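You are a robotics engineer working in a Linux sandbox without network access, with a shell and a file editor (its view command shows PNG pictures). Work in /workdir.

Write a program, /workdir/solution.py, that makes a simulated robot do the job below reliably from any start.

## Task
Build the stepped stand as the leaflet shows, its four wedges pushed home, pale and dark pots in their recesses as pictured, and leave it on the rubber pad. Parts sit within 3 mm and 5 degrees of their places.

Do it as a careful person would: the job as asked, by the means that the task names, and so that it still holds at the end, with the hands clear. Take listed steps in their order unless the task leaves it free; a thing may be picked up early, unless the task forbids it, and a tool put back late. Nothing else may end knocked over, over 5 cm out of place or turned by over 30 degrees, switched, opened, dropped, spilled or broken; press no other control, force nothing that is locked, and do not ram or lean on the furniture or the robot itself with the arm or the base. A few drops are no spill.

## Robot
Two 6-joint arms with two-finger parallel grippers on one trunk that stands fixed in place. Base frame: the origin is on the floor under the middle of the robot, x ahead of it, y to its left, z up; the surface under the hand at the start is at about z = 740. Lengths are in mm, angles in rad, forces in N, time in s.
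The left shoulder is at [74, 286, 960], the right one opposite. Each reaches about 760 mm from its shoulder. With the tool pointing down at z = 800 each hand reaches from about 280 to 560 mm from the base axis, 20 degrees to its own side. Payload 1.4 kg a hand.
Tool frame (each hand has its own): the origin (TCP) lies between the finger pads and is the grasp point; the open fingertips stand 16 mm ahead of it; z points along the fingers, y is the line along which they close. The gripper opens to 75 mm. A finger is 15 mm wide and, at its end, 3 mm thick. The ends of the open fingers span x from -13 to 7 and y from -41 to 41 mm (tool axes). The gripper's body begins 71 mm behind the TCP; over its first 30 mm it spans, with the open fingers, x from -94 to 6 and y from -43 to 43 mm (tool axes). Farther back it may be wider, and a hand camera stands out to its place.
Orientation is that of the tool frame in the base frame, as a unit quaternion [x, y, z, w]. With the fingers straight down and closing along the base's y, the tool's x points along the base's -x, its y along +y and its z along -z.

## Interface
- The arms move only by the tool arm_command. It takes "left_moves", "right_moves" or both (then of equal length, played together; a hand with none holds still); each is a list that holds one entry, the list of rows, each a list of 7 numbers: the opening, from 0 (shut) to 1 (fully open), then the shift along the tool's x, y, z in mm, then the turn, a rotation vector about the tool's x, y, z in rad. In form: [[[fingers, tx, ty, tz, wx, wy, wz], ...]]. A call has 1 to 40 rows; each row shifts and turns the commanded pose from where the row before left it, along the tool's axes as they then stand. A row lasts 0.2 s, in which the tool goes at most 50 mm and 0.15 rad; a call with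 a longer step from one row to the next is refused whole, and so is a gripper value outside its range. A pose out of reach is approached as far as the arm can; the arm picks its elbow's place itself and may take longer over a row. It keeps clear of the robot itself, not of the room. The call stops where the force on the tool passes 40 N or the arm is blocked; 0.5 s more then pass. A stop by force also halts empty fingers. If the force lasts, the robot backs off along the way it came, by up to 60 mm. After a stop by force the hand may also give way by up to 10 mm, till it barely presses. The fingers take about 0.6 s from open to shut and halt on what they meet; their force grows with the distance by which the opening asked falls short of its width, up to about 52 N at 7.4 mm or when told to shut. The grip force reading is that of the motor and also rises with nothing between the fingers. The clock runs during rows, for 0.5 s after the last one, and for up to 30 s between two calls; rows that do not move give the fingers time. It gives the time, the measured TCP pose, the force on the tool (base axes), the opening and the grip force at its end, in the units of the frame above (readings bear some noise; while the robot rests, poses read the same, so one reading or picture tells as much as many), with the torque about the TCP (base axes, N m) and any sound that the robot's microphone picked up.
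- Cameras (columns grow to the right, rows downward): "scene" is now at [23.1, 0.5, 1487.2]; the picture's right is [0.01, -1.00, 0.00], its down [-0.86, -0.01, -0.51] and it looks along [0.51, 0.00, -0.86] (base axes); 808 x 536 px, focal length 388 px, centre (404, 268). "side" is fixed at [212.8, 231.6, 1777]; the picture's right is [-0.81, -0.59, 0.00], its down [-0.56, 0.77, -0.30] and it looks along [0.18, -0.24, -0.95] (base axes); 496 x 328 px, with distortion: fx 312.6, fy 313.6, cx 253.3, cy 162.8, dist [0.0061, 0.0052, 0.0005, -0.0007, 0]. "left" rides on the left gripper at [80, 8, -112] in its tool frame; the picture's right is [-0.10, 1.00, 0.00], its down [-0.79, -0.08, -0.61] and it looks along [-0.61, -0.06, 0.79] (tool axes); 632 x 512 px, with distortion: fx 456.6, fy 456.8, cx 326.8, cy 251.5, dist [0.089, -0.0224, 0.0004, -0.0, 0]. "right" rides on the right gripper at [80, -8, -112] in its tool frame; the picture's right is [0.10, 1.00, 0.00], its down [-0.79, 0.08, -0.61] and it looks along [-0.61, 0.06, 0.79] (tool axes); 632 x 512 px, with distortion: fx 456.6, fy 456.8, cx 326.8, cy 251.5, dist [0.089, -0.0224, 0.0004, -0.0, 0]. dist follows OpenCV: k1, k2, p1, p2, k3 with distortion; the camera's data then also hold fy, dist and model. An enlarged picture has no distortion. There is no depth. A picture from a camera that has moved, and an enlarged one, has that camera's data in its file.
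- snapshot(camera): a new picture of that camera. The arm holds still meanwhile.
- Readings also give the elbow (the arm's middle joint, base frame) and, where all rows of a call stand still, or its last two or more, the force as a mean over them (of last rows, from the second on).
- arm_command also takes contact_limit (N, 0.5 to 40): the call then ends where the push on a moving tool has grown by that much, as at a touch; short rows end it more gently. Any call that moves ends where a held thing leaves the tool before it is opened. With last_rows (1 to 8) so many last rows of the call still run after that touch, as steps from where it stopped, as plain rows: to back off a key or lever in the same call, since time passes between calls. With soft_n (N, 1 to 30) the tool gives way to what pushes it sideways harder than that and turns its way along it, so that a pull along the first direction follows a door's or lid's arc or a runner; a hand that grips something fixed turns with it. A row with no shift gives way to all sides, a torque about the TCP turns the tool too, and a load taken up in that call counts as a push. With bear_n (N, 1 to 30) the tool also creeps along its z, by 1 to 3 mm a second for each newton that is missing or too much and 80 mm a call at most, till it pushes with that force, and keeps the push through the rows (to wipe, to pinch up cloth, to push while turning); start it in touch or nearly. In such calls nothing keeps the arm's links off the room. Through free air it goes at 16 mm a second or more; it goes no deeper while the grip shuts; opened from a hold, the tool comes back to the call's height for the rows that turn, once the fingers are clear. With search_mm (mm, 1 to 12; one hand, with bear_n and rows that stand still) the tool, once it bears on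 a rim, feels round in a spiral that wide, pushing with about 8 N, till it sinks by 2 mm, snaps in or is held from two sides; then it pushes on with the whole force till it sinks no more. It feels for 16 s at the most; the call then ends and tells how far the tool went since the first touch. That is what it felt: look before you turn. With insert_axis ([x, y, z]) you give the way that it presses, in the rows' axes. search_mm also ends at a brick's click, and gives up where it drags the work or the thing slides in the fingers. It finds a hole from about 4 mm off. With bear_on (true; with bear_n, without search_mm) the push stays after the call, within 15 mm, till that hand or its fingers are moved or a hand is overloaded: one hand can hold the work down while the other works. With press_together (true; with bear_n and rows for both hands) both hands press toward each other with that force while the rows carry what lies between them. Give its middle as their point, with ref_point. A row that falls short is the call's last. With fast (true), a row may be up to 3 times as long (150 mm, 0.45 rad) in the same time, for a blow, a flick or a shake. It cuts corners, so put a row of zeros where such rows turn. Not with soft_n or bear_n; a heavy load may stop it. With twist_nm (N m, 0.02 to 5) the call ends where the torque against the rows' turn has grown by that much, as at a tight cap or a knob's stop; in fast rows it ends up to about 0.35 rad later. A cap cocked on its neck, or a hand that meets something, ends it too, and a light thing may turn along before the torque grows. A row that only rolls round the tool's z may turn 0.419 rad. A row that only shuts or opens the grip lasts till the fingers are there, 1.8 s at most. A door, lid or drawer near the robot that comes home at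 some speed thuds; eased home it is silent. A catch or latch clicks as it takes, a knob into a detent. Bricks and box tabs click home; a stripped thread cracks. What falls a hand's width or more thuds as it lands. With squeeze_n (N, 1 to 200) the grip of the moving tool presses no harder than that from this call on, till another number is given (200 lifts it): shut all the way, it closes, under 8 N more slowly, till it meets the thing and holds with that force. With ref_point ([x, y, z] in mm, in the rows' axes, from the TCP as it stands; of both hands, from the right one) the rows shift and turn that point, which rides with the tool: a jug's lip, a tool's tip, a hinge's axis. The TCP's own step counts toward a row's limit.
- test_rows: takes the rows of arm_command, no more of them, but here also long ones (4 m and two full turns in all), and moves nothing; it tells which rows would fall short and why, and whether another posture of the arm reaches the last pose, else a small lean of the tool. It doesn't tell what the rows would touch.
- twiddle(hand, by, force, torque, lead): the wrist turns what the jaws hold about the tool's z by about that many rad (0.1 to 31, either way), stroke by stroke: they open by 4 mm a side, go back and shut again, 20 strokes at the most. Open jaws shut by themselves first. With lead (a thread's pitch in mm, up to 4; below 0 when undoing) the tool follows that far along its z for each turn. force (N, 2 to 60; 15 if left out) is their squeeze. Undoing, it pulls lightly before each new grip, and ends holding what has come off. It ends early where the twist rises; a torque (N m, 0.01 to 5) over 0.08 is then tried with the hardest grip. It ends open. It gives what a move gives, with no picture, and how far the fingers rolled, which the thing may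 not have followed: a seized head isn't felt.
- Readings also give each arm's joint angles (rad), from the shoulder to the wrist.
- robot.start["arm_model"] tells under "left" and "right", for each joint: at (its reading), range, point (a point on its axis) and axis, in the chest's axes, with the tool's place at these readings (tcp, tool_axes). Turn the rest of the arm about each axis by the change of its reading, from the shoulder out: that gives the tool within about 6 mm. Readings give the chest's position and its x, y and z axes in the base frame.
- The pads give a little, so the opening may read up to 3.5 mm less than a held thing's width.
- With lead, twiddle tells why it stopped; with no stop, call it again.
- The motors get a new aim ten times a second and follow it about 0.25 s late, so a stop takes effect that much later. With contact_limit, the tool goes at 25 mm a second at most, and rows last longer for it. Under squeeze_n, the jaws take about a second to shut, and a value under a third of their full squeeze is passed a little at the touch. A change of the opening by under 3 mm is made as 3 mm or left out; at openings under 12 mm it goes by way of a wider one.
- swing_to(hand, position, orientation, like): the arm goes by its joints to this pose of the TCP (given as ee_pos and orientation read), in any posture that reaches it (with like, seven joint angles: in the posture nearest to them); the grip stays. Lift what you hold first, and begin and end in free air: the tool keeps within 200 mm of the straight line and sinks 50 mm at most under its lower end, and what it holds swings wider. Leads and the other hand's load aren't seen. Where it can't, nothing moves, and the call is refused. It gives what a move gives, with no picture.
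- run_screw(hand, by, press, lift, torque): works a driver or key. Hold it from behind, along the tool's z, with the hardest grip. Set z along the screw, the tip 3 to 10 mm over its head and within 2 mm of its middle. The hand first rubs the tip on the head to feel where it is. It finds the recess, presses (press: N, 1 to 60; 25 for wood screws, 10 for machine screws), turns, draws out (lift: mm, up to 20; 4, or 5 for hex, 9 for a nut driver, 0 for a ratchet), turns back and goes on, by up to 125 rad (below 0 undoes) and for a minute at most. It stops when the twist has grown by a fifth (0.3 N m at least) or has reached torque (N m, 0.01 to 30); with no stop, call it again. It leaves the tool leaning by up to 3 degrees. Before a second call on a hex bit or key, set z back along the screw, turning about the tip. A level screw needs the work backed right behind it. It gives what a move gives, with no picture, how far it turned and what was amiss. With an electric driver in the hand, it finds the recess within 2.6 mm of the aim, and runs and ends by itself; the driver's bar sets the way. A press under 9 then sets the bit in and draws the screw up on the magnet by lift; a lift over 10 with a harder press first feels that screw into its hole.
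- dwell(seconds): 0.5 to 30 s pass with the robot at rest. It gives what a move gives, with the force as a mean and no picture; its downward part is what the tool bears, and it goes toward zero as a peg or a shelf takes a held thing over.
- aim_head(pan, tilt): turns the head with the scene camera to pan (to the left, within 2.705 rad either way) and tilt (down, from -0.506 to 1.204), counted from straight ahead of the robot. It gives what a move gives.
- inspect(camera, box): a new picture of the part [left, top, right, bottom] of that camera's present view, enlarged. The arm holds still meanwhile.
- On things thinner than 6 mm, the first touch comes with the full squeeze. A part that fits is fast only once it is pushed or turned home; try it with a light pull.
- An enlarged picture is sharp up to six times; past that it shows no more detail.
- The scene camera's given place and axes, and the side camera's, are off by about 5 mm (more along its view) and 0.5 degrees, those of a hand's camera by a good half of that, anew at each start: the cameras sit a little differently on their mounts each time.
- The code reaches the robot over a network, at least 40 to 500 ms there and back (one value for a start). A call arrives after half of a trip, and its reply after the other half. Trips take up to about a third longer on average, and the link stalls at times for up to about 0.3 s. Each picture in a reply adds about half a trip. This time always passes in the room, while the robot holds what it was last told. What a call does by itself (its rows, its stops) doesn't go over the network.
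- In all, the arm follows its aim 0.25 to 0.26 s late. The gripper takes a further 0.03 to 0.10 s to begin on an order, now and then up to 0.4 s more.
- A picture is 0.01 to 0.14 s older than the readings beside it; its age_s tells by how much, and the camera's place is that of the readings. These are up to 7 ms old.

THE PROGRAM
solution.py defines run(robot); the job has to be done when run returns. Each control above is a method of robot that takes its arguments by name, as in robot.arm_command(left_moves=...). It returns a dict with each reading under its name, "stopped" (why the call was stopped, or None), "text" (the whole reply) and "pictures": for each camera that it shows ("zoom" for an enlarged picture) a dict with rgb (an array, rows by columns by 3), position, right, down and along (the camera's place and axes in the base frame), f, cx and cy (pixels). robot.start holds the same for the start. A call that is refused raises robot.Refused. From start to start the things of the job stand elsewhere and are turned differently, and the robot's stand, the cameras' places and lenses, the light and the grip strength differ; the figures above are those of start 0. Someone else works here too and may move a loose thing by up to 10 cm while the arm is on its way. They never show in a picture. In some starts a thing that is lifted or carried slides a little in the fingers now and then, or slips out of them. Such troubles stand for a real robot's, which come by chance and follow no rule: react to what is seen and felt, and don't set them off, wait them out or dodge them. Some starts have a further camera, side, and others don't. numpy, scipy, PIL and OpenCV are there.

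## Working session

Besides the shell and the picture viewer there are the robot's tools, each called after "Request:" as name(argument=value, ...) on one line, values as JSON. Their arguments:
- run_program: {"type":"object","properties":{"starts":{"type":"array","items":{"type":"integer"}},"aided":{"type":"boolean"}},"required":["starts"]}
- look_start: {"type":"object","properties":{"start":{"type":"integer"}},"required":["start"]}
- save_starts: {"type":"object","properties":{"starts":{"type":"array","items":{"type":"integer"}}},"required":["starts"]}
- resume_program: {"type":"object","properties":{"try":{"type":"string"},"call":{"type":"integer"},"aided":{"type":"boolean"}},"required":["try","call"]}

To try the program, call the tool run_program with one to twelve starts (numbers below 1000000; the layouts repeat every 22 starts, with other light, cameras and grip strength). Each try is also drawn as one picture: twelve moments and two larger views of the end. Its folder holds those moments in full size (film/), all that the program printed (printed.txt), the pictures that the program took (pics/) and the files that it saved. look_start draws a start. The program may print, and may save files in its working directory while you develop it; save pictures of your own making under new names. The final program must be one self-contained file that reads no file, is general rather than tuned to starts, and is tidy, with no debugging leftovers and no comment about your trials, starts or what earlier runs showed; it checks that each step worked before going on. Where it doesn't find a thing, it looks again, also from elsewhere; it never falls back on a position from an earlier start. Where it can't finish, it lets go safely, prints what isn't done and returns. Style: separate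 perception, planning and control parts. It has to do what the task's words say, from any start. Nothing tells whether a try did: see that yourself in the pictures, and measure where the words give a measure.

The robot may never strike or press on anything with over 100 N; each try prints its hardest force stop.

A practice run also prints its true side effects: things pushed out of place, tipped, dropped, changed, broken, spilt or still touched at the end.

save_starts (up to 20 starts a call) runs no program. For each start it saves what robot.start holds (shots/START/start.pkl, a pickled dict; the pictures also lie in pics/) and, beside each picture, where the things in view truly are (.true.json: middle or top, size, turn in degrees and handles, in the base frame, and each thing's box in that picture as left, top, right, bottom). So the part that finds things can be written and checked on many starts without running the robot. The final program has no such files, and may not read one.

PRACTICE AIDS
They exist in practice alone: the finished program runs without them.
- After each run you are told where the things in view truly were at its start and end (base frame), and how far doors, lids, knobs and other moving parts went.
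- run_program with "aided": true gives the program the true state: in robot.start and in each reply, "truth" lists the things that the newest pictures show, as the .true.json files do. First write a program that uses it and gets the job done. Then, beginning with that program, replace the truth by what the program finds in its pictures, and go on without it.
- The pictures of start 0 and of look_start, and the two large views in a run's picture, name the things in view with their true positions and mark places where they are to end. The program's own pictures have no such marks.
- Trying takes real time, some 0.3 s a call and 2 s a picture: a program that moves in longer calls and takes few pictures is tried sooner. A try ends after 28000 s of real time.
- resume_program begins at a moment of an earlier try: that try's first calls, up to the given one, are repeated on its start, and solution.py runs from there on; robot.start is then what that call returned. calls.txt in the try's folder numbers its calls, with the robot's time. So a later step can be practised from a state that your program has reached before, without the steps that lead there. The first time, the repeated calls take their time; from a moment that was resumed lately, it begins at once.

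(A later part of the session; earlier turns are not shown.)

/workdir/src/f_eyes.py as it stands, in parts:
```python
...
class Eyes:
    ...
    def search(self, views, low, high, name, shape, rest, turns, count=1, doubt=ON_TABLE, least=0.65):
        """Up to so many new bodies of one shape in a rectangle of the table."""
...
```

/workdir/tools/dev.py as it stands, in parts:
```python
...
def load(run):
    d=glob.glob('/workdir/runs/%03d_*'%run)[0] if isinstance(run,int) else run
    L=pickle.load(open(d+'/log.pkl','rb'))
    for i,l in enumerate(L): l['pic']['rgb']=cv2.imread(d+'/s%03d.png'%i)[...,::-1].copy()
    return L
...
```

```bash
cd /workdir && cat exp/debug.py exp/state.py tools/build.sh tools/resume.sh tools/notes.sh tools/span.sh tools/py tools/ed.py; cat tools/score.py | head -60
```

```text
# ======== development harness ========
import time, traceback, pickle
np.set_printoptions(precision=1, suppress=True, linewidth=200)
_log = open("log.txt", "w"); _n = dict(call=0, fit=0, t=0.0)
def LOG(*a):
    _log.write("[%d %.0fs] " % (_n["call"], _n["t"]) + " ".join(("%.2f" % v if isinstance(v, float) else str(v)) for v in a) + "\n"); _log.flush()
def P6(T): return "%s %s" % (T[:3, 3], np.degrees(rotvec(T)))
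Job.note = Hands.note = lambda self, *a: LOG("NOTE", *a)
_moves, _aims, _truths = [], {}, []
_goal = {}
_play = Arm.play
def play(self, poses, *a):
    _goal[self.side] = poses[-1]
    return _play(self, poses, *a)
Arm.play = play
_send = Arm._send
def send(self, aims, **k):
    _aims[self.side] = [self.kin.inverse(T) for T in aims]
    return _send(self, aims, **k)
Arm._send = send
_replies = open("replies.pkl", "wb")
def _record(name, r):
    r = {k: v for k, v in r.items() if k != "truth"}
    r["pictures"] = {k: {a: b for a, b in p.items() if a != "rgb"} for k, p in r.get("pictures", {}).items()}
    pickle.dump((_n["call"], name, r), _replies); _replies.flush()
_call = Rig.call
def call(self, name, **kw):
    r = _call(self, name, **kw); _n["call"] += 1; _n["t"] = r["t"]; _record(name, r)
    extra = [l for l in r["text"].split("\n") if l and not l.startswith(("t:", "left_", "right_", "chest", "head", "left joints", "right joints"))]
    if name == "arm_command":
        for a in self.arms:
            if a.side + "_moves" in kw:
                _moves.append(dict(side=a.side, q=a.q, held=a.held and a.held.name, aims=_aims.get(a.side), n=_n["call"], F=a.force, goal=a.side in _goal and a.posture(_goal[a.side]), lead=a.lead, sense=a.sense, miss=a.side in _goal and gap(a.tool.T, _goal[a.side])[0]))
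                LOG(" ", a.side[0], len(kw[a.side + "_moves"][0]), "at", a.tool.T[:3, 3], "miss", (gap(a.tool.T, _goal[a.side])[0] if a.side in _goal else ""), "F", a.force, "o", a.opening, *extra)
    else: LOG(name, *extra)
    return r
Rig.call = call
_pic = Rig.picture
def picture(self, camera, box=None):
    _n["call"] += 1
    r = self.robot.snapshot(camera=camera) if box is None else self.robot.inspect(camera=camera, box=box)
    _record(camera, r); _n["truth"] = r.get("truth"); _truths.append((_n["call"], _n["t"], camera, _n["truth"], {a.side: (a.tool.T, a.held and a.held.name) for a in self.arms}))
    return next(iter(r["pictures"].values()))
def TRUE(word):
    t = _n.get("truth") or []
    t = t.get("things", t) if isinstance(t, dict) else t
    return " ".join("%s yaw %s tilt %s z %s;" % (x.get("centre"), x.get("yaw"), x.get("tilt"), x.get("foot_top_z")) for x in t if word in x["name"]) if isinstance(t, list) else str(t)[:300]
Rig.picture = picture
def _draw(fit, view):
    im = np.clip(255 * (view.rgb[..., ::-1] / 255.) ** (1 / 1.3), 0, 255).astype(np.uint8).copy(); k = 0
    for t in fit.traces:
        v = fit.votes[k:k + len(t)]; k += len(t)
        if t.view is not view: continue
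        for p, s in zip(view.project(t.body.at(t.local))[0], v):
            c = (0, 255, 0) if s > 0.5 else (0, 255, 255) if s > 0.2 else (0, 0, 255)
            cv2.circle(im, tuple(int(x) for x in np.rint(p * 16)), 14, c, -1, cv2.LINE_AA, 4)
    return im
_solve = Fit.solve
def solve(self):
    t0 = time.process_time(); _solve(self); _n["fit"] += 1; self.number = _n["fit"]
    LOG("  fit %d %.1fs" % (_n["fit"], time.process_time() - t0), " ".join("%d/%.2f" % self.support(view=v) for v in self.views[:3]), "|",
        "; ".join("%s %d/%.2f d%s %s" % (b.name, *self.support(b), d[:3], np.degrees(d[3:])) for b, d in list(zip(self.free, self.state.reshape(-1, 6)))[:4]))
    if len(self.views) <= 3 and self.traces:
        for i, v in enumerate(self.views): cv2.imwrite("f%03d_%d.jpg" % (_n["fit"], i), _draw(self, v), [cv2.IMWRITE_JPEG_QUALITY, 88])
    return self
Fit.solve = solve
_SAVE = ('attempt',)
def _trace(cls, name):
    f = getattr(cls, name)
    def g(self, *a, **k):
        t0 = time.process_time()
        LOG(">", name, *[getattr(v, "name", getattr(v, "side", "")) for v in a])
        if cls is Job and name in _SAVE:
            save_state(self, "state_%d.pkl" % _n["call"]); LOG("STATE", a[0].__name__, *a[1:], "step", self.done)
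        r = f(self, *a, **k)
        if name == "choose": LOG("  chose", r and (r.point, "lean %.0f" % np.degrees(np.arccos(-r.T[2, 2])), "merit %.1f" % r.merit), "%.1fs" % (time.process_time() - t0))
        if name == "route": LOG("  route", [np.round(T[:3, 3]).tolist() for T in r], "%.1fs" % (time.process_time() - t0))
        return r
    g.__name__ = name; setattr(cls, name, g)
for _c, _names in ((Job, [n for n, f in vars(Job).items() if callable(f) and not isinstance(f, staticmethod) and n not in ("note", "__init__", "bridge", "slacken", "loose", "steps", "around", "room_at", "tenon_ends", "make_way")]), (Hands, ("choose", "take", "let_go")), (Planner, ("route",))):
    for _m in _names: _trace(_c, _m)
_Job_init = Job.__init__
def _init(self, robot):
    _Job_init(self, robot); _n["job"] = self
Job.__init__ = _init
_run = run
def run(robot):
    try: _run(robot)
    except BaseException:
        LOG('\n'.join(l for l in traceback.format_exc().split('\n') if l.strip(' ~^') and ' in g' not in l and 'f(self, *a' not in l)); print(_n["call"], "step", _n["job"].done, traceback.format_exc().strip().split('\n')[-1][-120:])
    save_state(_n["job"], "state_%d.pkl" % _n["call"]); _n["job"].rig.picture("scene")
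    for b in _n["job"].world.things(): LOG("END", b.name, P6(b.T))
    pickle.dump(_moves, open("moves.pkl", "wb")); pickle.dump(_truths, open("truths.pkl", "wb"))
    LOG("cpu %.0f" % time.process_time())
_wary = Eyes.wary_fit
def wary(self, *a):
    r = _wary(self, *a); LOG("  took", "calm" if r.number < _n["fit"] else "WIDE", r.number); return r
Eyes.wary_fit = wary
_looks = []
_learn = Calibration.learn
def learn(self, seen, doubt):
    _looks.append(dict(n=_n["call"], side="left" if self.kin.base[1] > 0 else "right", q=self.q, read=self.read, seen=seen, doubt=doubt, prior=self.true_pose(), before=self.tool_doubt(), play=self.play,
                       F=[a.force for a in _n["job"].rig.arms if a.calibration is self][0], held=[a.held and a.held.name for a in _n["job"].rig.arms if a.calibration is self][0]))
    pickle.dump(_looks, open("looks.pkl", "wb"))
    return _learn(self, seen, doubt)
Calibration.learn = learn


import pickle
def _known(): return {id(v): k for k, v in globals().items() if isinstance(v, Shape) or (isinstance(v, type) and v.__module__ == Job.__module__)} | {id(f): "FINGERS[%d]" % i for i, f in enumerate(FINGERS)}
def save_state(job, path):
    names = _known() | {id(job.rig.robot): "robot"}
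    class P(pickle.Pickler):
        def persistent_id(self, o): return names.get(id(o))
    with open(path, "wb") as f: P(f).dump(job)
def load_state(path, robot=None):
    class U(pickle.Unpickler):
        def persistent_load(self, n): return robot if n == "robot" else eval(n)
    with open(path, "rb") as f: return U(f).load()
#!/bin/sh
# build.sh [dev [extra files]] : solution.py from src (with the development harness if "dev")
cd /workdir
if [ "$1" = dev ]; then shift; cat src/*.py exp/state.py exp/debug.py "$@" > solution.py; else cat src/*.py > solution.py; fi
python3 -m py_compile solution.py && rm -rf __pycache__
#!/bin/sh
# resume.sh RUNDIR CALL 'python statements using job' [extra]: solution.py that goes on from a saved state
cd /workdir
cat > /tmp/resume.py <<F

def _run(robot):
    job = _n["job"] = load_state("/workdir/runs/$1/state_$2.pkl", robot); _n["call"] = $2
    for arm in job.rig.arms: arm.take_in(robot.start)
    $3
F
tools/build.sh dev $4 /tmp/resume.py
#!/bin/bash
# notes.sh RUN [pattern] [width] [from step pattern]: the notes of a run's log (RUN = 037 or 037_start3)
case $1 in *start*) D=/workdir/runs/$1;; *) D=$(ls -d /workdir/runs/$1_start*);; esac
for d in $D; do echo "== $(basename $d)"; sed -n "/${4:-.}/,\$p" $d/log.txt | grep -E "${2:-NOTE|STATE|chose|Error|Trouble|File}" | sed 's/\[[0-9.]*, -[234][0-9.]*, 765.0\] yaw [^;]*;//g; s/NOTE //; s/  */ /g; s/\[ /[/g; s/np.int64//g; s/\.0,/,/g; s/\.0\]/]/g' | cut -c1-${3:-150}; done 2>&1 | head -${N:-70}
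#!/bin/bash
# span.sh RUN_startN FROM TO [width] [exclude]: the log between two calls (only the fits that were taken)
awk -v a=$2 -v b=$3 '{split(substr($1,2),n," "); c=n[1]+0} c>=a && c<=b { if ($3=="fit") {f[$4]=$0; if ($0 !~ /\| hand/) print} else if ($3=="took") {if (f[$5] ~ /\| hand/) print f[$5], $4} else print }' /workdir/runs/$1/log.txt | grep -vE "${5:-> (route|choose)}" | sed 's/  */ /g; s/\[ /[/g; s/\[[0-9.]*, -\?[0-9.]*, [0-9.]*\] yaw.*//; s/ [0-9]*s\]/]/; s/ [0-9.]*s / /; s/NOTE //; s/\([0-9]\)\. /\1 /g; s/\([0-9]\)\.\]/\1]/g' | cut -c1-${4:-140} | head -${N:-60}
#!/bin/sh
# py SCRIPT: runs a script with the sources loaded
cd /workdir/tools; f=$1; shift; python3 -c "
import sys; sys.path.insert(0,'/workdir/tools'); sys.argv=['$f']+sys.argv[1:]
exec(open('/workdir/tools/dev.py').read()); exec(compile(open('$f').read(),'$f','exec'))" "$@"
K,C,V,E_,F,G,H,I,J=['/workdir/src/'+n+'.py' for n in 'b_kin c_shapes d_vision e_find f_eyes g_plan h_arm i_hands j_job'.split()]
def sub(path, old, new, many=False):
    s=open(path).read()
    assert s.count(old)>=1, (path, 'missing', old[:70])
    assert many or s.count(old)==1, (path, 'many', old[:70])
    open(path,'w').write(s.replace(old,new))
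def cut(path, first, last, new):
    """replaces from the start of first up to the start of last (None: the end)"""
    s=open(path).read(); a=s.index(first); b=len(s) if last is None else s.index(last,a+1)
    open(path,'w').write(s[:a]+new+s[b:])
"""score.py RUNPREFIX: where the parts truly ended, in the frame of the two boards"""
import pickle,sys,glob,numpy as np
np.set_printoptions(precision=1,suppress=True,linewidth=200)
for d in sorted(glob.glob('/workdir/runs/%s*'%sys.argv[1])):
    try: tr=pickle.load(open(d+'/truths.pkl','rb'))[-1][3]
    except Exception: continue
    tr=tr.get('things',tr) if isinstance(tr,dict) else tr or []
    of=lambda w:[x for x in tr if w in x['name']]
    B=sorted((np.array(x['centre']) for x in of('board')),key=lambda c:c[1])
    if len(B)<2: continue
    y=(B[1]-B[0])*(1,1,0); span=np.linalg.norm(y); y/=span; R=np.array([np.cross(y,(0,0,1)),y,(0,0,1)]); o=(B[0]+B[1])/2*(1,1,0)+(0,0,744)
    goals={'stretcher':[(x,0,27.6) for x in (-64.5,59.5)],'wedge':[(x,s*100,35.5) for x in (-64.5,59.5) for s in (1,-1)],'shelf':[(x,0,z+5) for x,z in zip((-74.5,-12.5,49.5),(58,90,122))],'sign':[(93,0,183-10+22.6)],'pot':[(x,s*40,z+33.5) for x,z in zip((-74.5,-12.5,49.5),(58,90,122)) for s in (1,-1)]}
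    out=[]
    for w,G in goals.items():
        e=[]
        for x in of(w):
            if 'holder' in x['name']: continue
            p=R@(np.array(x['centre'])-o); g=min(G,key=lambda g:np.linalg.norm(p-g))
            e.append('far' if np.linalg.norm(p-g)>20 else '%.0f,%.0f,%.1f'%tuple(p-g) if w=='wedge' or np.linalg.norm(p-g)>2 else '.')
        out.append(w[:3]+' '+' '.join(e))
    print(d.split('/')[-1],'span %.0f'%span,' | '.join(out))
```

```bash
cd /workdir && ls runs/040_start0 | grep -v -E "^f[0-9]+_|^state_" | head -20; ls runs/040_start0/film; python3 tools/score.py 040
```

```text
calls.txt
film
film.png
log.txt
looks.pkl
moves.pkl
pics
printed.txt
replies.pkl
solution.py
truths.pkl
00_0s.png
01_38s.png
02_99s.png
03_149s.png
04_238s.png
05_388s.png
06_604s.png
07_790s.png
08_977s.png
09_1146s.png
10_1413s.png
11_1607s.png
040_start0 span 172 str . . | wed -1,0,-0.5 1,0,-0.5 -1,-1,0.5 1,-1,-0.5 | she . . . | sig  | pot . . . . .
040_start13 span 171 str . . | wed 1,-1,-1.5 -1,-1,-0.5 1,1,-0.5 -1,2,0.5 | she . . . | sig  | pot far far far far
040_start14 span 173 str . . | wed 1,-1,-1.5 -0,-1,-2.5 -1,-1,4.5 far | she far far far | sig  | pot far far far far
040_start15 span 167 str . . | wed 0,1,-0.5 -0,2,1.5 far far | she far far far | sig  | pot far far far far
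040_start16 span 171 str . . | wed -0,-0,-1.5 0,-1,2.5 -1,0,-1.5 | she . . . | sig  | pot . . . . . .
040_start17 span 172 str . . | wed 0,-1,-0.5 -0,-1,-0.5 0,1,-0.5 -0,1,0.5 | she . . . | sig  | pot . . . . .
040_start18 span 172 str . . | wed -0,-0,0.5 0,0,-0.5 -0,0,0.5 | she . . . | sig  | pot . . . . .
040_start19 span 171 str . . | wed -1,2,-0.5 | she . . . | sig far | pot far far far far far far
040_start25 span 172 str . . | wed 0,0,-1.5 -0,1,-1.5 0,1,-1.5 -0,1,-0.5 | she far . . | sig  | pot far far far far
040_start34 span 171 str . . | wed -0,0,-0.5 -1,0,-1.5 1,-0,-1.5 0,-0,-0.5 | she . . . | sig  | pot . . . .
040_start5 span 171 str . . | wed 0,-0,-1.5 1,0,-2.5 0,0,-2.5 1,0,-2.5 | she . . . | sig  | pot . . . .
040_start6 span 172 str . . | wed 1,0,-1.5 0,0,-2.5 -0,1,-0.5 -1,-0,-1.5 | she . . . | sig  | pot . . . .
```

View /workdir/runs/040_start0/film.png

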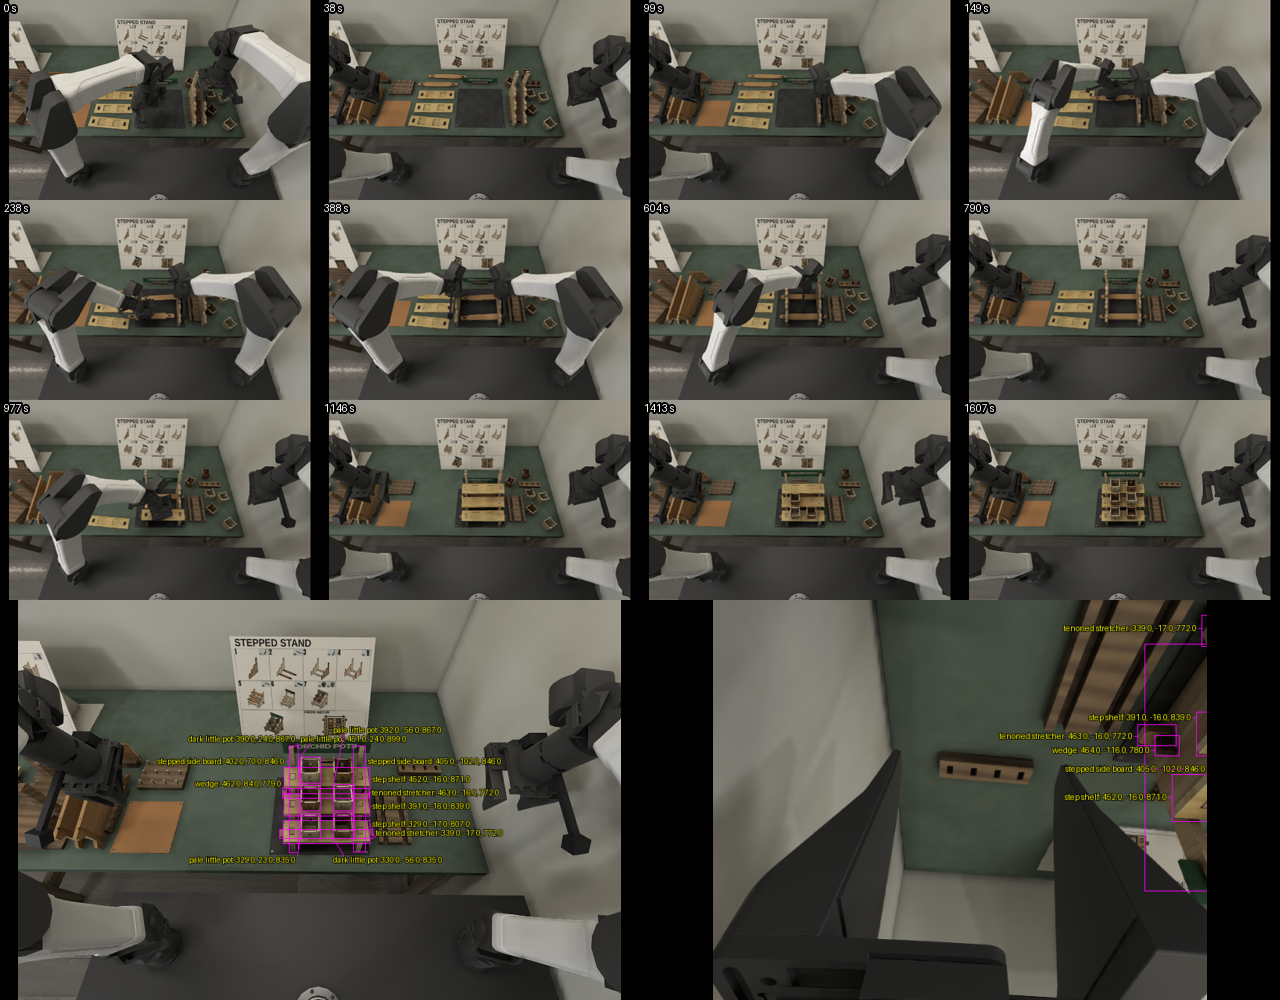

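```bash
cd /workdir && N=60 tools/notes.sh 040_start15 "NOTE (spans|driv|left|TROUBLE|line|board|stand|scooped)|STATE" 150 "STATE close_frame"
```

```text
== 040_start15
[222 340s] STATE close_frame step 8
[227 350s] spans 3 [171.9 172. ] [-2. 172.2 0.6] [0.6 0.2 0. ] [-0.8 -0.1 -1.1]
[230 353s] spans 7 [171.9 171.9] [-2.1 172.5 0.5] [1.3 0.3 0. ] [-0.9 3.5 -1.3]
[233 356s] spans 11 [171.9 172. ] [-2.8 172.9 0. ] [1.9 0.5 0.1] [-0.5 2.8 -0.5]
[242 373s] stand [313.3 -12.2 744. ] [-0. -0. 1.2] ((1177), 0.8953997216592042)
[242 373s] board [0.1 -86.3 0. ] [0. -0. -0.7] ((346), 0.8378037726827218)
[242 373s] board [-0.5 86.8 -0. ] [-0.1 -0. -0.7] ((354), 0.8556442957029854)
[243 373s] stand [313.4 -12.2 744. ] [-0. -0. 1.2] ((1179), 0.9014136715185884)
[243 373s] board [0.1 -86.3 0. ] [0. -0. -0.7] ((346), 0.8510409792372888)
[243 373s] board [-0.5 86.8 -0. ] [-0.1 -0. -0.7] ((355), 0.8595805605828417)
[243 373s] STATE find_wedges step 9
[246 373s] STATE wedge -1 0 step 10
[267 404s] line [-0.6 -0.5 0. ] -1.02
[270 407s] line [1. 0.1 0. ] -1.33
[273 410s] line [0.1 0.4 0. ] -1.51
[274 414s] drive 0.00 -0.22 [0.3 1.8 0. ] [-0.3 -0.4 0.5] [-2.1 -2.5 7. ]
[275 415s] drive 3.00 1.41 [0.5 -1.7 -0. ] [0.4 -0.1 0.5] [-1.8 -0.4 9.9]
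[276 417s] drive 6.00 4.38 [0.4 -2.5 -0. ] [0.1 -0.2 0.4] [0.1 0.1 11.4]
[277 418s] drive 6.00 6.81 [0.7 -2. -0. ] [-0. -0.3 0.3] [-0.4 -0.7 11. ]
[278 420s] drive 6.00 9.35 [0.4 -1.6 -0. ] [-0.1 0. 0.3] [-0.3 -1. 12. ]
[279 422s] drive 6.00 11.31 [0.9 -1.8 -0. ] [0. 0.2 0.1] [0. -0.7 11.7]
[280 423s] drive 9.00 14.50 [-0.2 -2.7 -0. ] [0.4 -0.3 0. ] [-1.4 -0.1 13.7]
[281 425s] drive 9.00 17.61 [-0.6 -3.1 -0. ] [0.5 -0.3 0.2] [-0.9 -0.2 13.5]
[282 426s] drive 9.00 18.83 [-0.2 -2.7 -0. ] [-0.1 -0.1 0.4] [-1.7 0.3 14. ]
[283 428s] drive 13 21.34 [-1.5 -5.5 -0. ] [0.5 -0.2 0.1] [0.1 1.3 14.6]
[284 430s] drive 13 21.56 [-1.7 -5.2 -0. ] [0.5 -0.2 0.1] [0.6 0.2 16.5]
[287 431s] driven 18.48 [241, -114, 779] yaw 90.0 tilt 5 z [758, 799]; 
[292 436s] left wedge True 18.65 [1.2 0.3 -0.3] [0.1 -0.5 -0.9] [241, -114, 779] yaw 90.0 tilt 5 z [758, 799]; 
[293 443s] STATE wedge 1 0 step 11
[336 511s] line [0.2 -2. 0. ] -2.25
[339 515s] line [0.3 -1. 0. ] -2.13
[340 518s] drive 0.00 0.81 [0.5 -1.5 -0. ] [0.6 -0.4 -0.2] [-1.9 2.4 4.8]
[341 520s] drive 0.00 1.02 [0.6 -1.8 -0. ] [0.7 -0.2 -0.2] [-2. 3.6 8.5]
[342 521s] drive 3.00 2.14 [1.3 0.5 -0. ] [0.1 -0.1 -0.2] [-2.9 1.7 9.5]
[343 523s] drive 6.00 2.99 [1.4 1.7 -0. ] [-0.1 -0.1 -0.4] [-1.7 1.6 14.8]
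[344 524s] drive 9 8.60 [0.7 4.1 -0. ] [-0.6 0.1 -0.4] [-0.6 -1.3 10.5]
[345 526s] drive 9 13.53 [0.3 3.5 -0. ] [-0.6 -0.2 -0. ] [0.1 0.4 12.8]
[346 528s] drive 9 16.75 [1. 3. -0.] [0.2 -0.3 -0.4] [-1.4 -0.4 14.6]
[347 529s] drive 9 18.04 [0.4 3. -0. ] [0.3 -0.3 -0.4] [-2.6 2.3 17.2]
[348 531s] drive 13 20.51 [-0.8 5.6 -0. ] [-0.4 -0.6 -0.5] [-0.6 1.7 18.2]
[349 532s] drive 13 19.39 [-0.3 4.8 -0. ] [-0.3 -0.3 -0.5] [-0.2 0.1 16.9]
[352 534s] driven 16.03 [239, -113, 780] yaw 89.0 tilt 5 z [759, 801]; [237, 87, 780] yaw -90.0 tilt 7 z [759, 801]; 
[353 537s] drive 0.00 16.55 [-0.3 -1.3 -0. ] [0.8 -0.4 -0.5] [-2. 2.3 6.7]
[354 539s] drive 3.00 16.92 [0. -0.7 -0. ] [0.4 -0.4 -0.4] [-1.7 2.1 8.8]
[355 540s] drive 6.00 17.56 [0.2 0.4 -0. ] [0. -0.4 -0.5] [-1.4 3.1 10.4]
[356 542s] drive 9.00 18.02 [0.5 0.8 -0. ] [-0.1 -0.2 -0.5] [-1.3 2.6 14. ]
[357 544s] drive 13.50 18.72 [0.6 1.8 -0. ] [-0.3 -0.2 -0.5] [-0.3 3.3 17.7]
[358 545s] drive 16.25 20.35 [-1.1 3.7 -0. ] [-0.6 -0.4 -0.3] [-1.2 1.4 17.8]
[361 547s] driven again 17.92 [239, -113, 780] yaw 89.0 tilt 5 z [759, 801]; [238, 87, 780] yaw -90.0 tilt 7 z [759, 801]; 
[366 552s] left wedge True 16.75 [2.4 -1.2 1.6] [-1.9 7.6 1.5] [239, -114, 779] yaw 89.0 tilt 5 z [758, 799]; [238, 86, 780] yaw -90.0 tilt 7 z [759, 
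[366 552s] TROUBLE the wedge does not sit in its place
[372 563s] stand [312.9 -13.2 744. ] [0. -0. 0.8] ((1155), 0.7730043972732357)
[372 563s] board [-0.1 -90.5 -0.3] [-0.2 -0. 2.7] ((357), 0.39810508231071173)
[372 563s] board [-0.1 87.1 0.4] [-0.1 -0. -0.3] ((360), 0.8712489210168103)
[382 579s] TROUBLE the left arm has met something
[388 589s] stand [313.1 -15.1 744. ] [0. -0. 0.8] ((1022), 0.7847299519362836)
[388 589s] board [-0.1 -90.4 -0.3] [-0.1 -0. 2.1] ((358), 0.4355437717333807)
[388 589s] board [-0.2 88.6 0.4] [4.8 -0.1 -0.3] ((207), 0.8865371993893376)
[396 602s] TROUBLE the left arm has met something
```

```bash
cd /workdir && N=45 tools/span.sh 040_start15 358 383 190
```

```text
[358] l 5 at [245.9 100.7 799.8] miss [0.6 -3 0.7] F [-1.2 1.4 17.8] o 6.00
[358] drive 16.25 20.35 [-1.1 3.7 -0 ] [-0.6 -0.4 -0.3] [-1.2 1.4 17.8]
[359] l 5 at [247 97 803.4] miss [-0.4 1.1 -0.5] F [-0.2 0.6 1.5] o 6.00
[361] fit 198 246/0.81 396/0.88 | hand 27/0.77 d[-0.3 0.2 -0.3] [0.1 0.1 0 ]; wedge 27/0.77 d[-0.1 -0.6 -1.9] [-1.2 7.3 0.5]; stand 594/0.86 d[0.1 -0.7 -0 ] [0 -0 -0.1]; board 65/0.79 d[-0.1
[361] driven again 17.92 
[361] > leave left 
[361] > let_go left stand 
[362] l 2 at [247.2 97 804 ] miss [0 -0.1 -0.2] F [-1.1 0.3 1.4] o 6.00
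[363] l 1 at [246.8 97.1 803.2] miss [0.5 -0.2 0.6] F [-1.3 0.1 0.1] o 19.00
[364] l 5 at [247.8 107.2 827.7] miss [-1 -0.1 0.4] F [0.1 0.1 -1.2] o 19.00
[366] fit 199 296/0.78 369/0.84 | hand 0/0.00 d[0.2 -0.1 0 ] [-0.1 0.1 -0 ]; wedge 57/0.62 d[1.1 -0.5 1.2] [-0.4 0.7 0.7]; stand 646/0.82 d[-0 -0.2 0 ] [-0 -0 -0] calm
[366] left wedge True 16.75 [2.4 -1.2 1.6] [-1.9 7.6 1.5] 
[366] TROUBLE the wedge does not sit in its place
[366] > recover 
[367] l 2 at [248 107.7 827.2] miss [-0.3 -0.3 0.4] F [-0.6 -0.2 0 ] o 19.00
[368] l 3 at [248.1 107.8 827.2] miss [-0.2 -0 0 ] F [-0.3 -1.3 0 ] o 19.00
[369] r 2 at [289.9 -349.8 1013.8] miss [-0.2 0.1 0.3] F [0.6 0.2 0 ] o 18.70
[370] r 3 at [289.9 -349.8 1013.8] miss [0 0 0] F [0.1 0.2 0 ] o 18.70
[370] route [[248.0, 108.0, 837.0], [300.0, 400.0, 1000.0]] 0.0s
[371] l 23 at [299.7 399.4 999.1] miss [0.3 0.6 0.9] F [-0.4 -0.6 0.1] o 19.00
[371] > watch 
[372] fit 201 1155/0.77 | stand 1155/0.77 d[-0.3 0 0 ] [-0 0 -0.1]; board 357/0.40 d[-0.3 0.2 0 ] [-0.1 0 0.9]; board 360/0.87 d[0.1 -0.1 -0 ] [-0.3 -0 0.2]; stretcher 223/0.95 d[0.2 -0.1 0 
[372] stand [312.9 -13.2 744 ] [0 -0 0.8] (np.int64(1155), 0.7730043972732357)
[372] board [-0.1 -90.5 -0.3] [-0.2 -0 2.7] (np.int64(357), 0.39810508231071173)
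[372] board [-0.1 87.1 0.4] [-0.1 -0 -0.3] (np.int64(360), 0.8712489210168103)
[372] stretcher [-64.4 1.7 27.7] [0 -0.9 -0.4] (np.int64(223), 0.9537912400716422)
[372] stretcher [60 1 27.1] [0 -1.4 -0.3] (np.int64(215), 0.9625971771256548)
[372] > wedge 
[372] > wedge_joint 
[372] > review 
[373] fit 202 154/0.94 | pot 154/0.94 d[0.1 0 -0 ] [0 -0 -0.1]
[373] fit 203 151/0.93 | pot 151/0.93 d[0 0 -0] [0 -0 0]
[373] fit 204 170/0.91 | pot 170/0.91 d[0 0 -0] [0 0 0.1]
[373] fit 205 160/0.95 | pot 160/0.95 d[0.1 0 -0 ] [-0 -0 0.1]
[373] fit 206 187/0.94 | pot 187/0.94 d[0 -0.1 -0 ] [0 -0 0.3]
[373] fit 207 176/0.94 | pot 176/0.94 d[0.1 -0 -0 ] [-0 -0 -0.6]
[373] > take left wedge 
[373] route [[247.0, 90.0, 862.0]] 0.0s
[374] l 22 at [248.3 90 861.5] miss [-1.4 -0.5 0.3] F [0.1 0.5 -0.5] o 19.00
[375] fit 208 435/0.72 | hand 0/0.00 d[-0.9 -0.8 0.4] [-0 -0.1 0 ]; wedge 31/0.68 d[0.5 0.2 0.5] [0.1 0.5 -0 ] calm
[376] l 6 at [248.7 88.8 825.2] miss [-1.7 -0.2 -1.8] F [-0.9 1.2 4 ] o 19.00
[377] l 3 at [248.9 87.9 825.4] miss [-1.9 0.7 -2 ] F [0.9 1.9 5.1] o 19.00
[378] l 3 at [249 88 825.3] miss [-1.9 0.6 -1.9] F [-0.2 2.3 4.7] o 19.00
[379] l 3 at [248.9 87.6 825.4] miss [-1.9 1 -2 ] F [0.3 2.9 5.1] o 19.00
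[380] fit 210 338/0.70 | hand 0/0.00 d[1.1 0.6 -0.5] [-0.1 -0.3 -0.1]; wedge 29/0.72 d[0 -0.6 -0.3] [-0.9 0.4 0.2] calm
```

```bash
cd /workdir && cat tools/mont.py; python3 tools/mont.py /tmp/m.png 3 0.75 1.0 runs/040_start15/f198_0.jpg runs/040_start15/f198_1.jpg runs/040_start15/f201_0.jpg && echo ok
```

```text
import sys, cv2, numpy as np
def mont(ims, out, cols=2, scale=1.0, gain=1.0):
    ims=[cv2.imread(i) if isinstance(i,str) else i for i in ims]
    ims=[cv2.resize(i,None,fx=scale,fy=scale,interpolation=cv2.INTER_AREA if scale<1 else cv2.INTER_CUBIC) for i in ims]
    H=max(i.shape[0] for i in ims); W=max(i.shape[1] for i in ims)
    rows=(len(ims)+cols-1)//cols
    o=np.zeros((rows*H,cols*W,3),np.uint8)
    for k,i in enumerate(ims):
        o[k//cols*H:k//cols*H+i.shape[0],k%cols*W:k%cols*W+i.shape[1]]=i
    if gain!=1: o=np.clip(255*(o/255.)**(1/gain),0,255).astype(np.uint8)
    cv2.imwrite(out,o)
if __name__=="__main__":
    import os; os.path.exists(sys.argv[1]) and os.remove(sys.argv[1])
    mont(sys.argv[5:],sys.argv[1],int(sys.argv[2]),float(sys.argv[3]),float(sys.argv[4]))
ok
```

View /tmp/m.png

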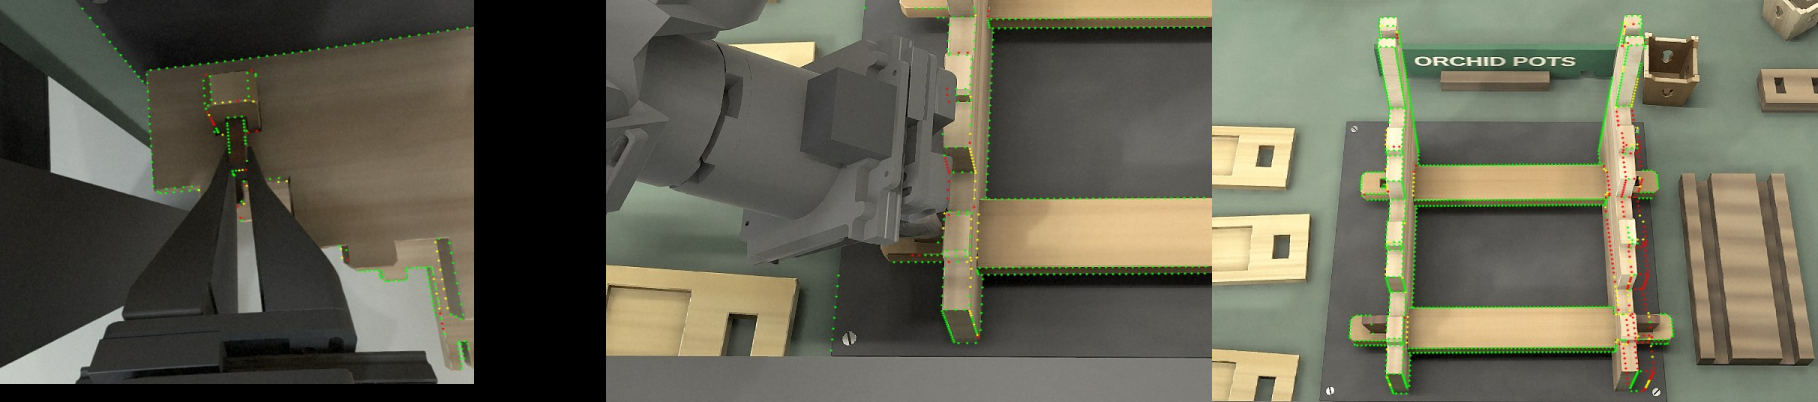

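```bash
cd /workdir && cat > /tmp/bw.py <<'E'
import re,glob,sys,pickle,numpy as np
for d in sorted(glob.glob('/workdir/runs/%s_start*'%sys.argv[1])):
    s=open(d+'/log.txt').read()
    m=re.search(r'STATE wedge -1 1(.*?)(STATE|$)',s,re.S)
    if not m: continue
    tr=pickle.load(open(d+'/truths.pkl','rb'))
    out=[]
    for l in m.group(1).split('\n'):
        k=re.match(r'\[(\d+) \d+s\] NOTE (driven again|driven|left wedge \w+) (\S+)',l)
        if not k: continue
        n=int(k.group(1)); T=[t for t in tr if n-2<=t[0]<=n]
        things={}
        for t in T:
            x=t[3]; x=x.get('things',x) if isinstance(x,dict) else x
            for a in x or []: things[(a['name'],tuple(a['centre']))]=a
        st=[a for a in things.values() if 'stretcher' in a['name']]
        if not st: out.append('?'); continue
        st=max(st,key=lambda a:a['centre'][0])
        w=[a for a in things.values() if a['name']=='wedge' and abs(a['centre'][0]-st['centre'][0])<20 and -130<a['centre'][1]-st['centre'][1]<-80]
        out.append('%s %.1f:'%(k.group(2)[0]+k.group(2)[7:8],float(k.group(3)))+(' %s t%s'%(tuple(int(v) for v in np.array(w[-1]['centre'])-st['centre']),w[-1].get('tilt')) if w else ' -'))
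    print(d.split('_')[-1],' | '.join(out).replace(', ',','))
E
python3 /tmp/bw.py 040; grep -h "chose" <(sed -n '/STATE wedge -1 1/,/STATE wedge 1 1/p' runs/040_start14/log.txt) | cut -c1-120
```

```text
[397 639s]   chose None 0.0s
[397 639s]   chose (array([ 0.,  0., 30.]), 'lean 8', 'merit -0.0') 0.0s
[397 639s]   chose (array([ 0.,  0., 30.]), 'lean 30', 'merit -0.0') 0.0s
[422 686s]   chose (array([ 0.,  0., 30.]), 'lean 8', 'merit -0.0') 0.1sTraceback (most recent call last):
  File "/tmp/bw.py", line 15, in <module>
    for a in x or []: things[(a['name'],tuple(a['centre']))]=a
                                              ~^^^^^^^^^^
KeyError: 'centre'
```

```bash
cd /workdir && sed -i "s/for a in x or \[\]: things/for a in [b for b in x or [] if 'centre' in b]: things/" /tmp/bw.py && python3 /tmp/bw.py 040 | cut -c1-330
```

```text
start0 d 16.8: (1,-100,7) t5 | ld 16.9: (1,-100,8) t5
start13 d 16.2: (2,-100,9) t4 | da 18.1: (1,-100,8) t4 | ld 18.1: (1,-101,8) t4
start14 d 1.5: (1,-102,24) t4 | d 1.2: (1,-103,24) t5 | d 1.4: (2,-103,24) t4 | d 2.4: (2,-103,23) t4 | d 15.3: (3,-102,13) t16 | da 15.0: (4,-102,13) t16 | da 14.6: (4,-102,13) t16 | ld 15.0: (3,-102,12) t16
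start16 d 17.2: (1,-100,9) t6 | ld 17.1: (1,-101,10) t6
start17 d 18.2: (1,-101,7) t6 | ld 18.4: (0,-101,7) t6
start18 d 18.0: (0,-100,7) t6 | ld 18.2: (0,-100,7) t5
start19 d 18.6: (0,-100,5) t6 | ld 18.6: (0,-100,5) t6
start25 d 18.2: (2,-100,6) t6 | ld 18.2: (2,-100,6) t6
start34 d -1.0: (-1,-102,25) t5 | d -0.7: (-1,-102,25) t5 | d 0.5: (-1,-99,26) t5 | d -2.5: (-2,-101,26) t5 | d 17.7: (-2,-100,5) t6 | ld 18.1: (-2,-100,6) t6
start5 d 19.6: (2,-100,4) t6 | ld 19.6: (2,-99,5) t5
start6 d 15.2: (0,-100,10) t7 | da 16.2: (0,-100,9) t7 | da 19.9: (-2,-100,6) t7 | ld 19.6: (-2,-100,7) t6
```

```bash
cd /workdir && N=62 tools/notes.sh 040_start14 "NOTE (driv|left|line)" 105 "STATE wedge -1 1" | awk 'NR==1 || (NR>=2 && NR<=10) || NR>=33'
```

```text
== 040_start14
[445 725s] line [-0.6 0.2 0. ] -1.73
[448 729s] line [-0.6 -0.1 0. ] -1.71
[451 734s] line [0. 0.7 0. ] -1.73
[452 737s] drive 0.00 -1.15 [-0.1 0.8 0. ] [-0.3 -0. 0.1] [0.2 -0.9 2.6]
[453 739s] drive 3.00 0.21 [0.2 -3.2 -0. ] [0.5 -0.1 0.1] [0.3 1.5 5.7]
[454 740s] drive 6.00 2.32 [0.1 -5.6 -0. ] [0.7 -0.2 -0.2] [-0.6 1.5 6.7]
[455 742s] drive 6.00 3.17 [-0.1 -5.9 -0. ] [0.8 0. 0.3] [-0.8 2.1 8.4]
[456 744s] drive 9 4.26 [-0.5 -5.8 -0. ] [0.4 -0.1 -0.3] [-1.1 1.6 10.9]
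[459 746s] driven 1.54 [340, -218, 778] yaw 90.0 tilt 7 z [757, 799]; [338, -18, 778] yaw -89.0 tilt 5 z 
[518 828s] line [0.6 -1.3 0. ] -1.13
[521 832s] line [0.9 -1.3 0. ] -0.50
[524 836s] line [0.7 -0.7 0. ] -1.89
[525 840s] drive 0.00 0.59 [0.7 0.1 -0. ] [-0.1 0.3 -0.2] [1.1 -0.9 1.6]
[526 842s] drive 0.00 0.85 [0.7 0. -0. ] [-0.1 0.2 0.2] [0.9 -1. 3.2]
[527 843s] drive 3.00 1.95 [0.1 -2.8 -0. ] [0.4 0.3 0.3] [-0.1 0. 3.6]
[528 845s] drive 6.00 2.73 [0.2 -4.9 -0. ] [0.8 0.2 0.2] [0.7 -0.4 7.2]
[529 847s] drive 9 5.42 [-0.3 -4.4 -0. ] [0.2 -0.1 -0. ] [2.9 -1.3 9.9]
[530 848s] drive 9 5.89 [-0.5 -4.8 -0. ] [0.2 0. 0.1] [1.5 1.6 10.6]
[531 850s] drive 13 7.28 [-0.7 -5.5 -0. ] [0.3 0. 0.3] [-0.3 0.9 13.2]
[534 852s] driven 2.43 [342, -218, 779] yaw 91.0 tilt 7 z [758, 800]; [337, -18, 778] yaw -88.0 tilt 5 z 
[538 858s] line [-0.9 -0.3 0. ] -0.87
[541 862s] line [-0.8 0.2 0. ] -1.66
[544 866s] line [-0.9 0.3 0. ] -2.26
[547 870s] line [-0.6 0.1 0. ] -1.06
[550 874s] line [-0.6 0.2 0. ] -1.12
[553 878s] line [-0.5 0.1 0. ] -0.60
[554 882s] drive 0.00 3.60 [-0. 0.2 -0. ] [0.2 0.1 0.1] [-0.8 -0.7 1.1]
[555 884s] drive 0.00 4.43 [-0.1 0.6 -0. ] [0.1 -0.1 -0. ] [-2. -0.7 2.1]
[556 885s] drive 3.00 5.99 [0.1 -4.7 -0. ] [0.9 -0.1 0.3] [-1.1 1.5 4.6]
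[557 887s] drive 6.00 7.07 [-0.2 -4.9 -0. ] [0.6 -0.1 0. ] [0.1 2.2 7.8]
[558 889s] drive 9.00 7.40 [-0.3 -5.1 -0. ] [0.5 -0. -0.2] [0. 2.2 10.9]
[559 890s] drive 13.50 9.15 [-0.7 -6.2 -0. ] [0.6 -0.3 0.2] [-0.4 3.9 14.1]
[560 892s] drive 19.50 18.03 [-2.5 -11.9 -0. ] [3. -0.3 0.4] [0.1 4.4 17.4]
[561 894s] drive 19.50 26.24 [-2.3 -21.6 -0. ] [0.6 -0.3 0.8] [1.6 1.6 18.1]
[562 896s] drive 19.50 26.20 [-2.2 -22.7 -0. ] [0.9 -0.3 0.8] [0.6 2.1 17.7]
[565 897s] driven 15.32 [346, -217, 779] yaw 92.0 tilt 6 z [758, 800]; [337, -17, 777] yaw -87.0 tilt 6 z
[566 901s] drive 0.00 15.27 [0.9 1.2 -0. ] [-1.2 0.3 0.1] [-1.1 -0.8 0.7]
[567 903s] drive 3.00 16.53 [0.3 0.2 -0. ] [-0.3 0.3 -0.1] [-1.3 -1. 4. ]
[568 904s] drive 6.00 17.77 [0.3 -1.1 -0. ] [0.3 -0.2 0. ] [-0.7 -1.7 6. ]
```

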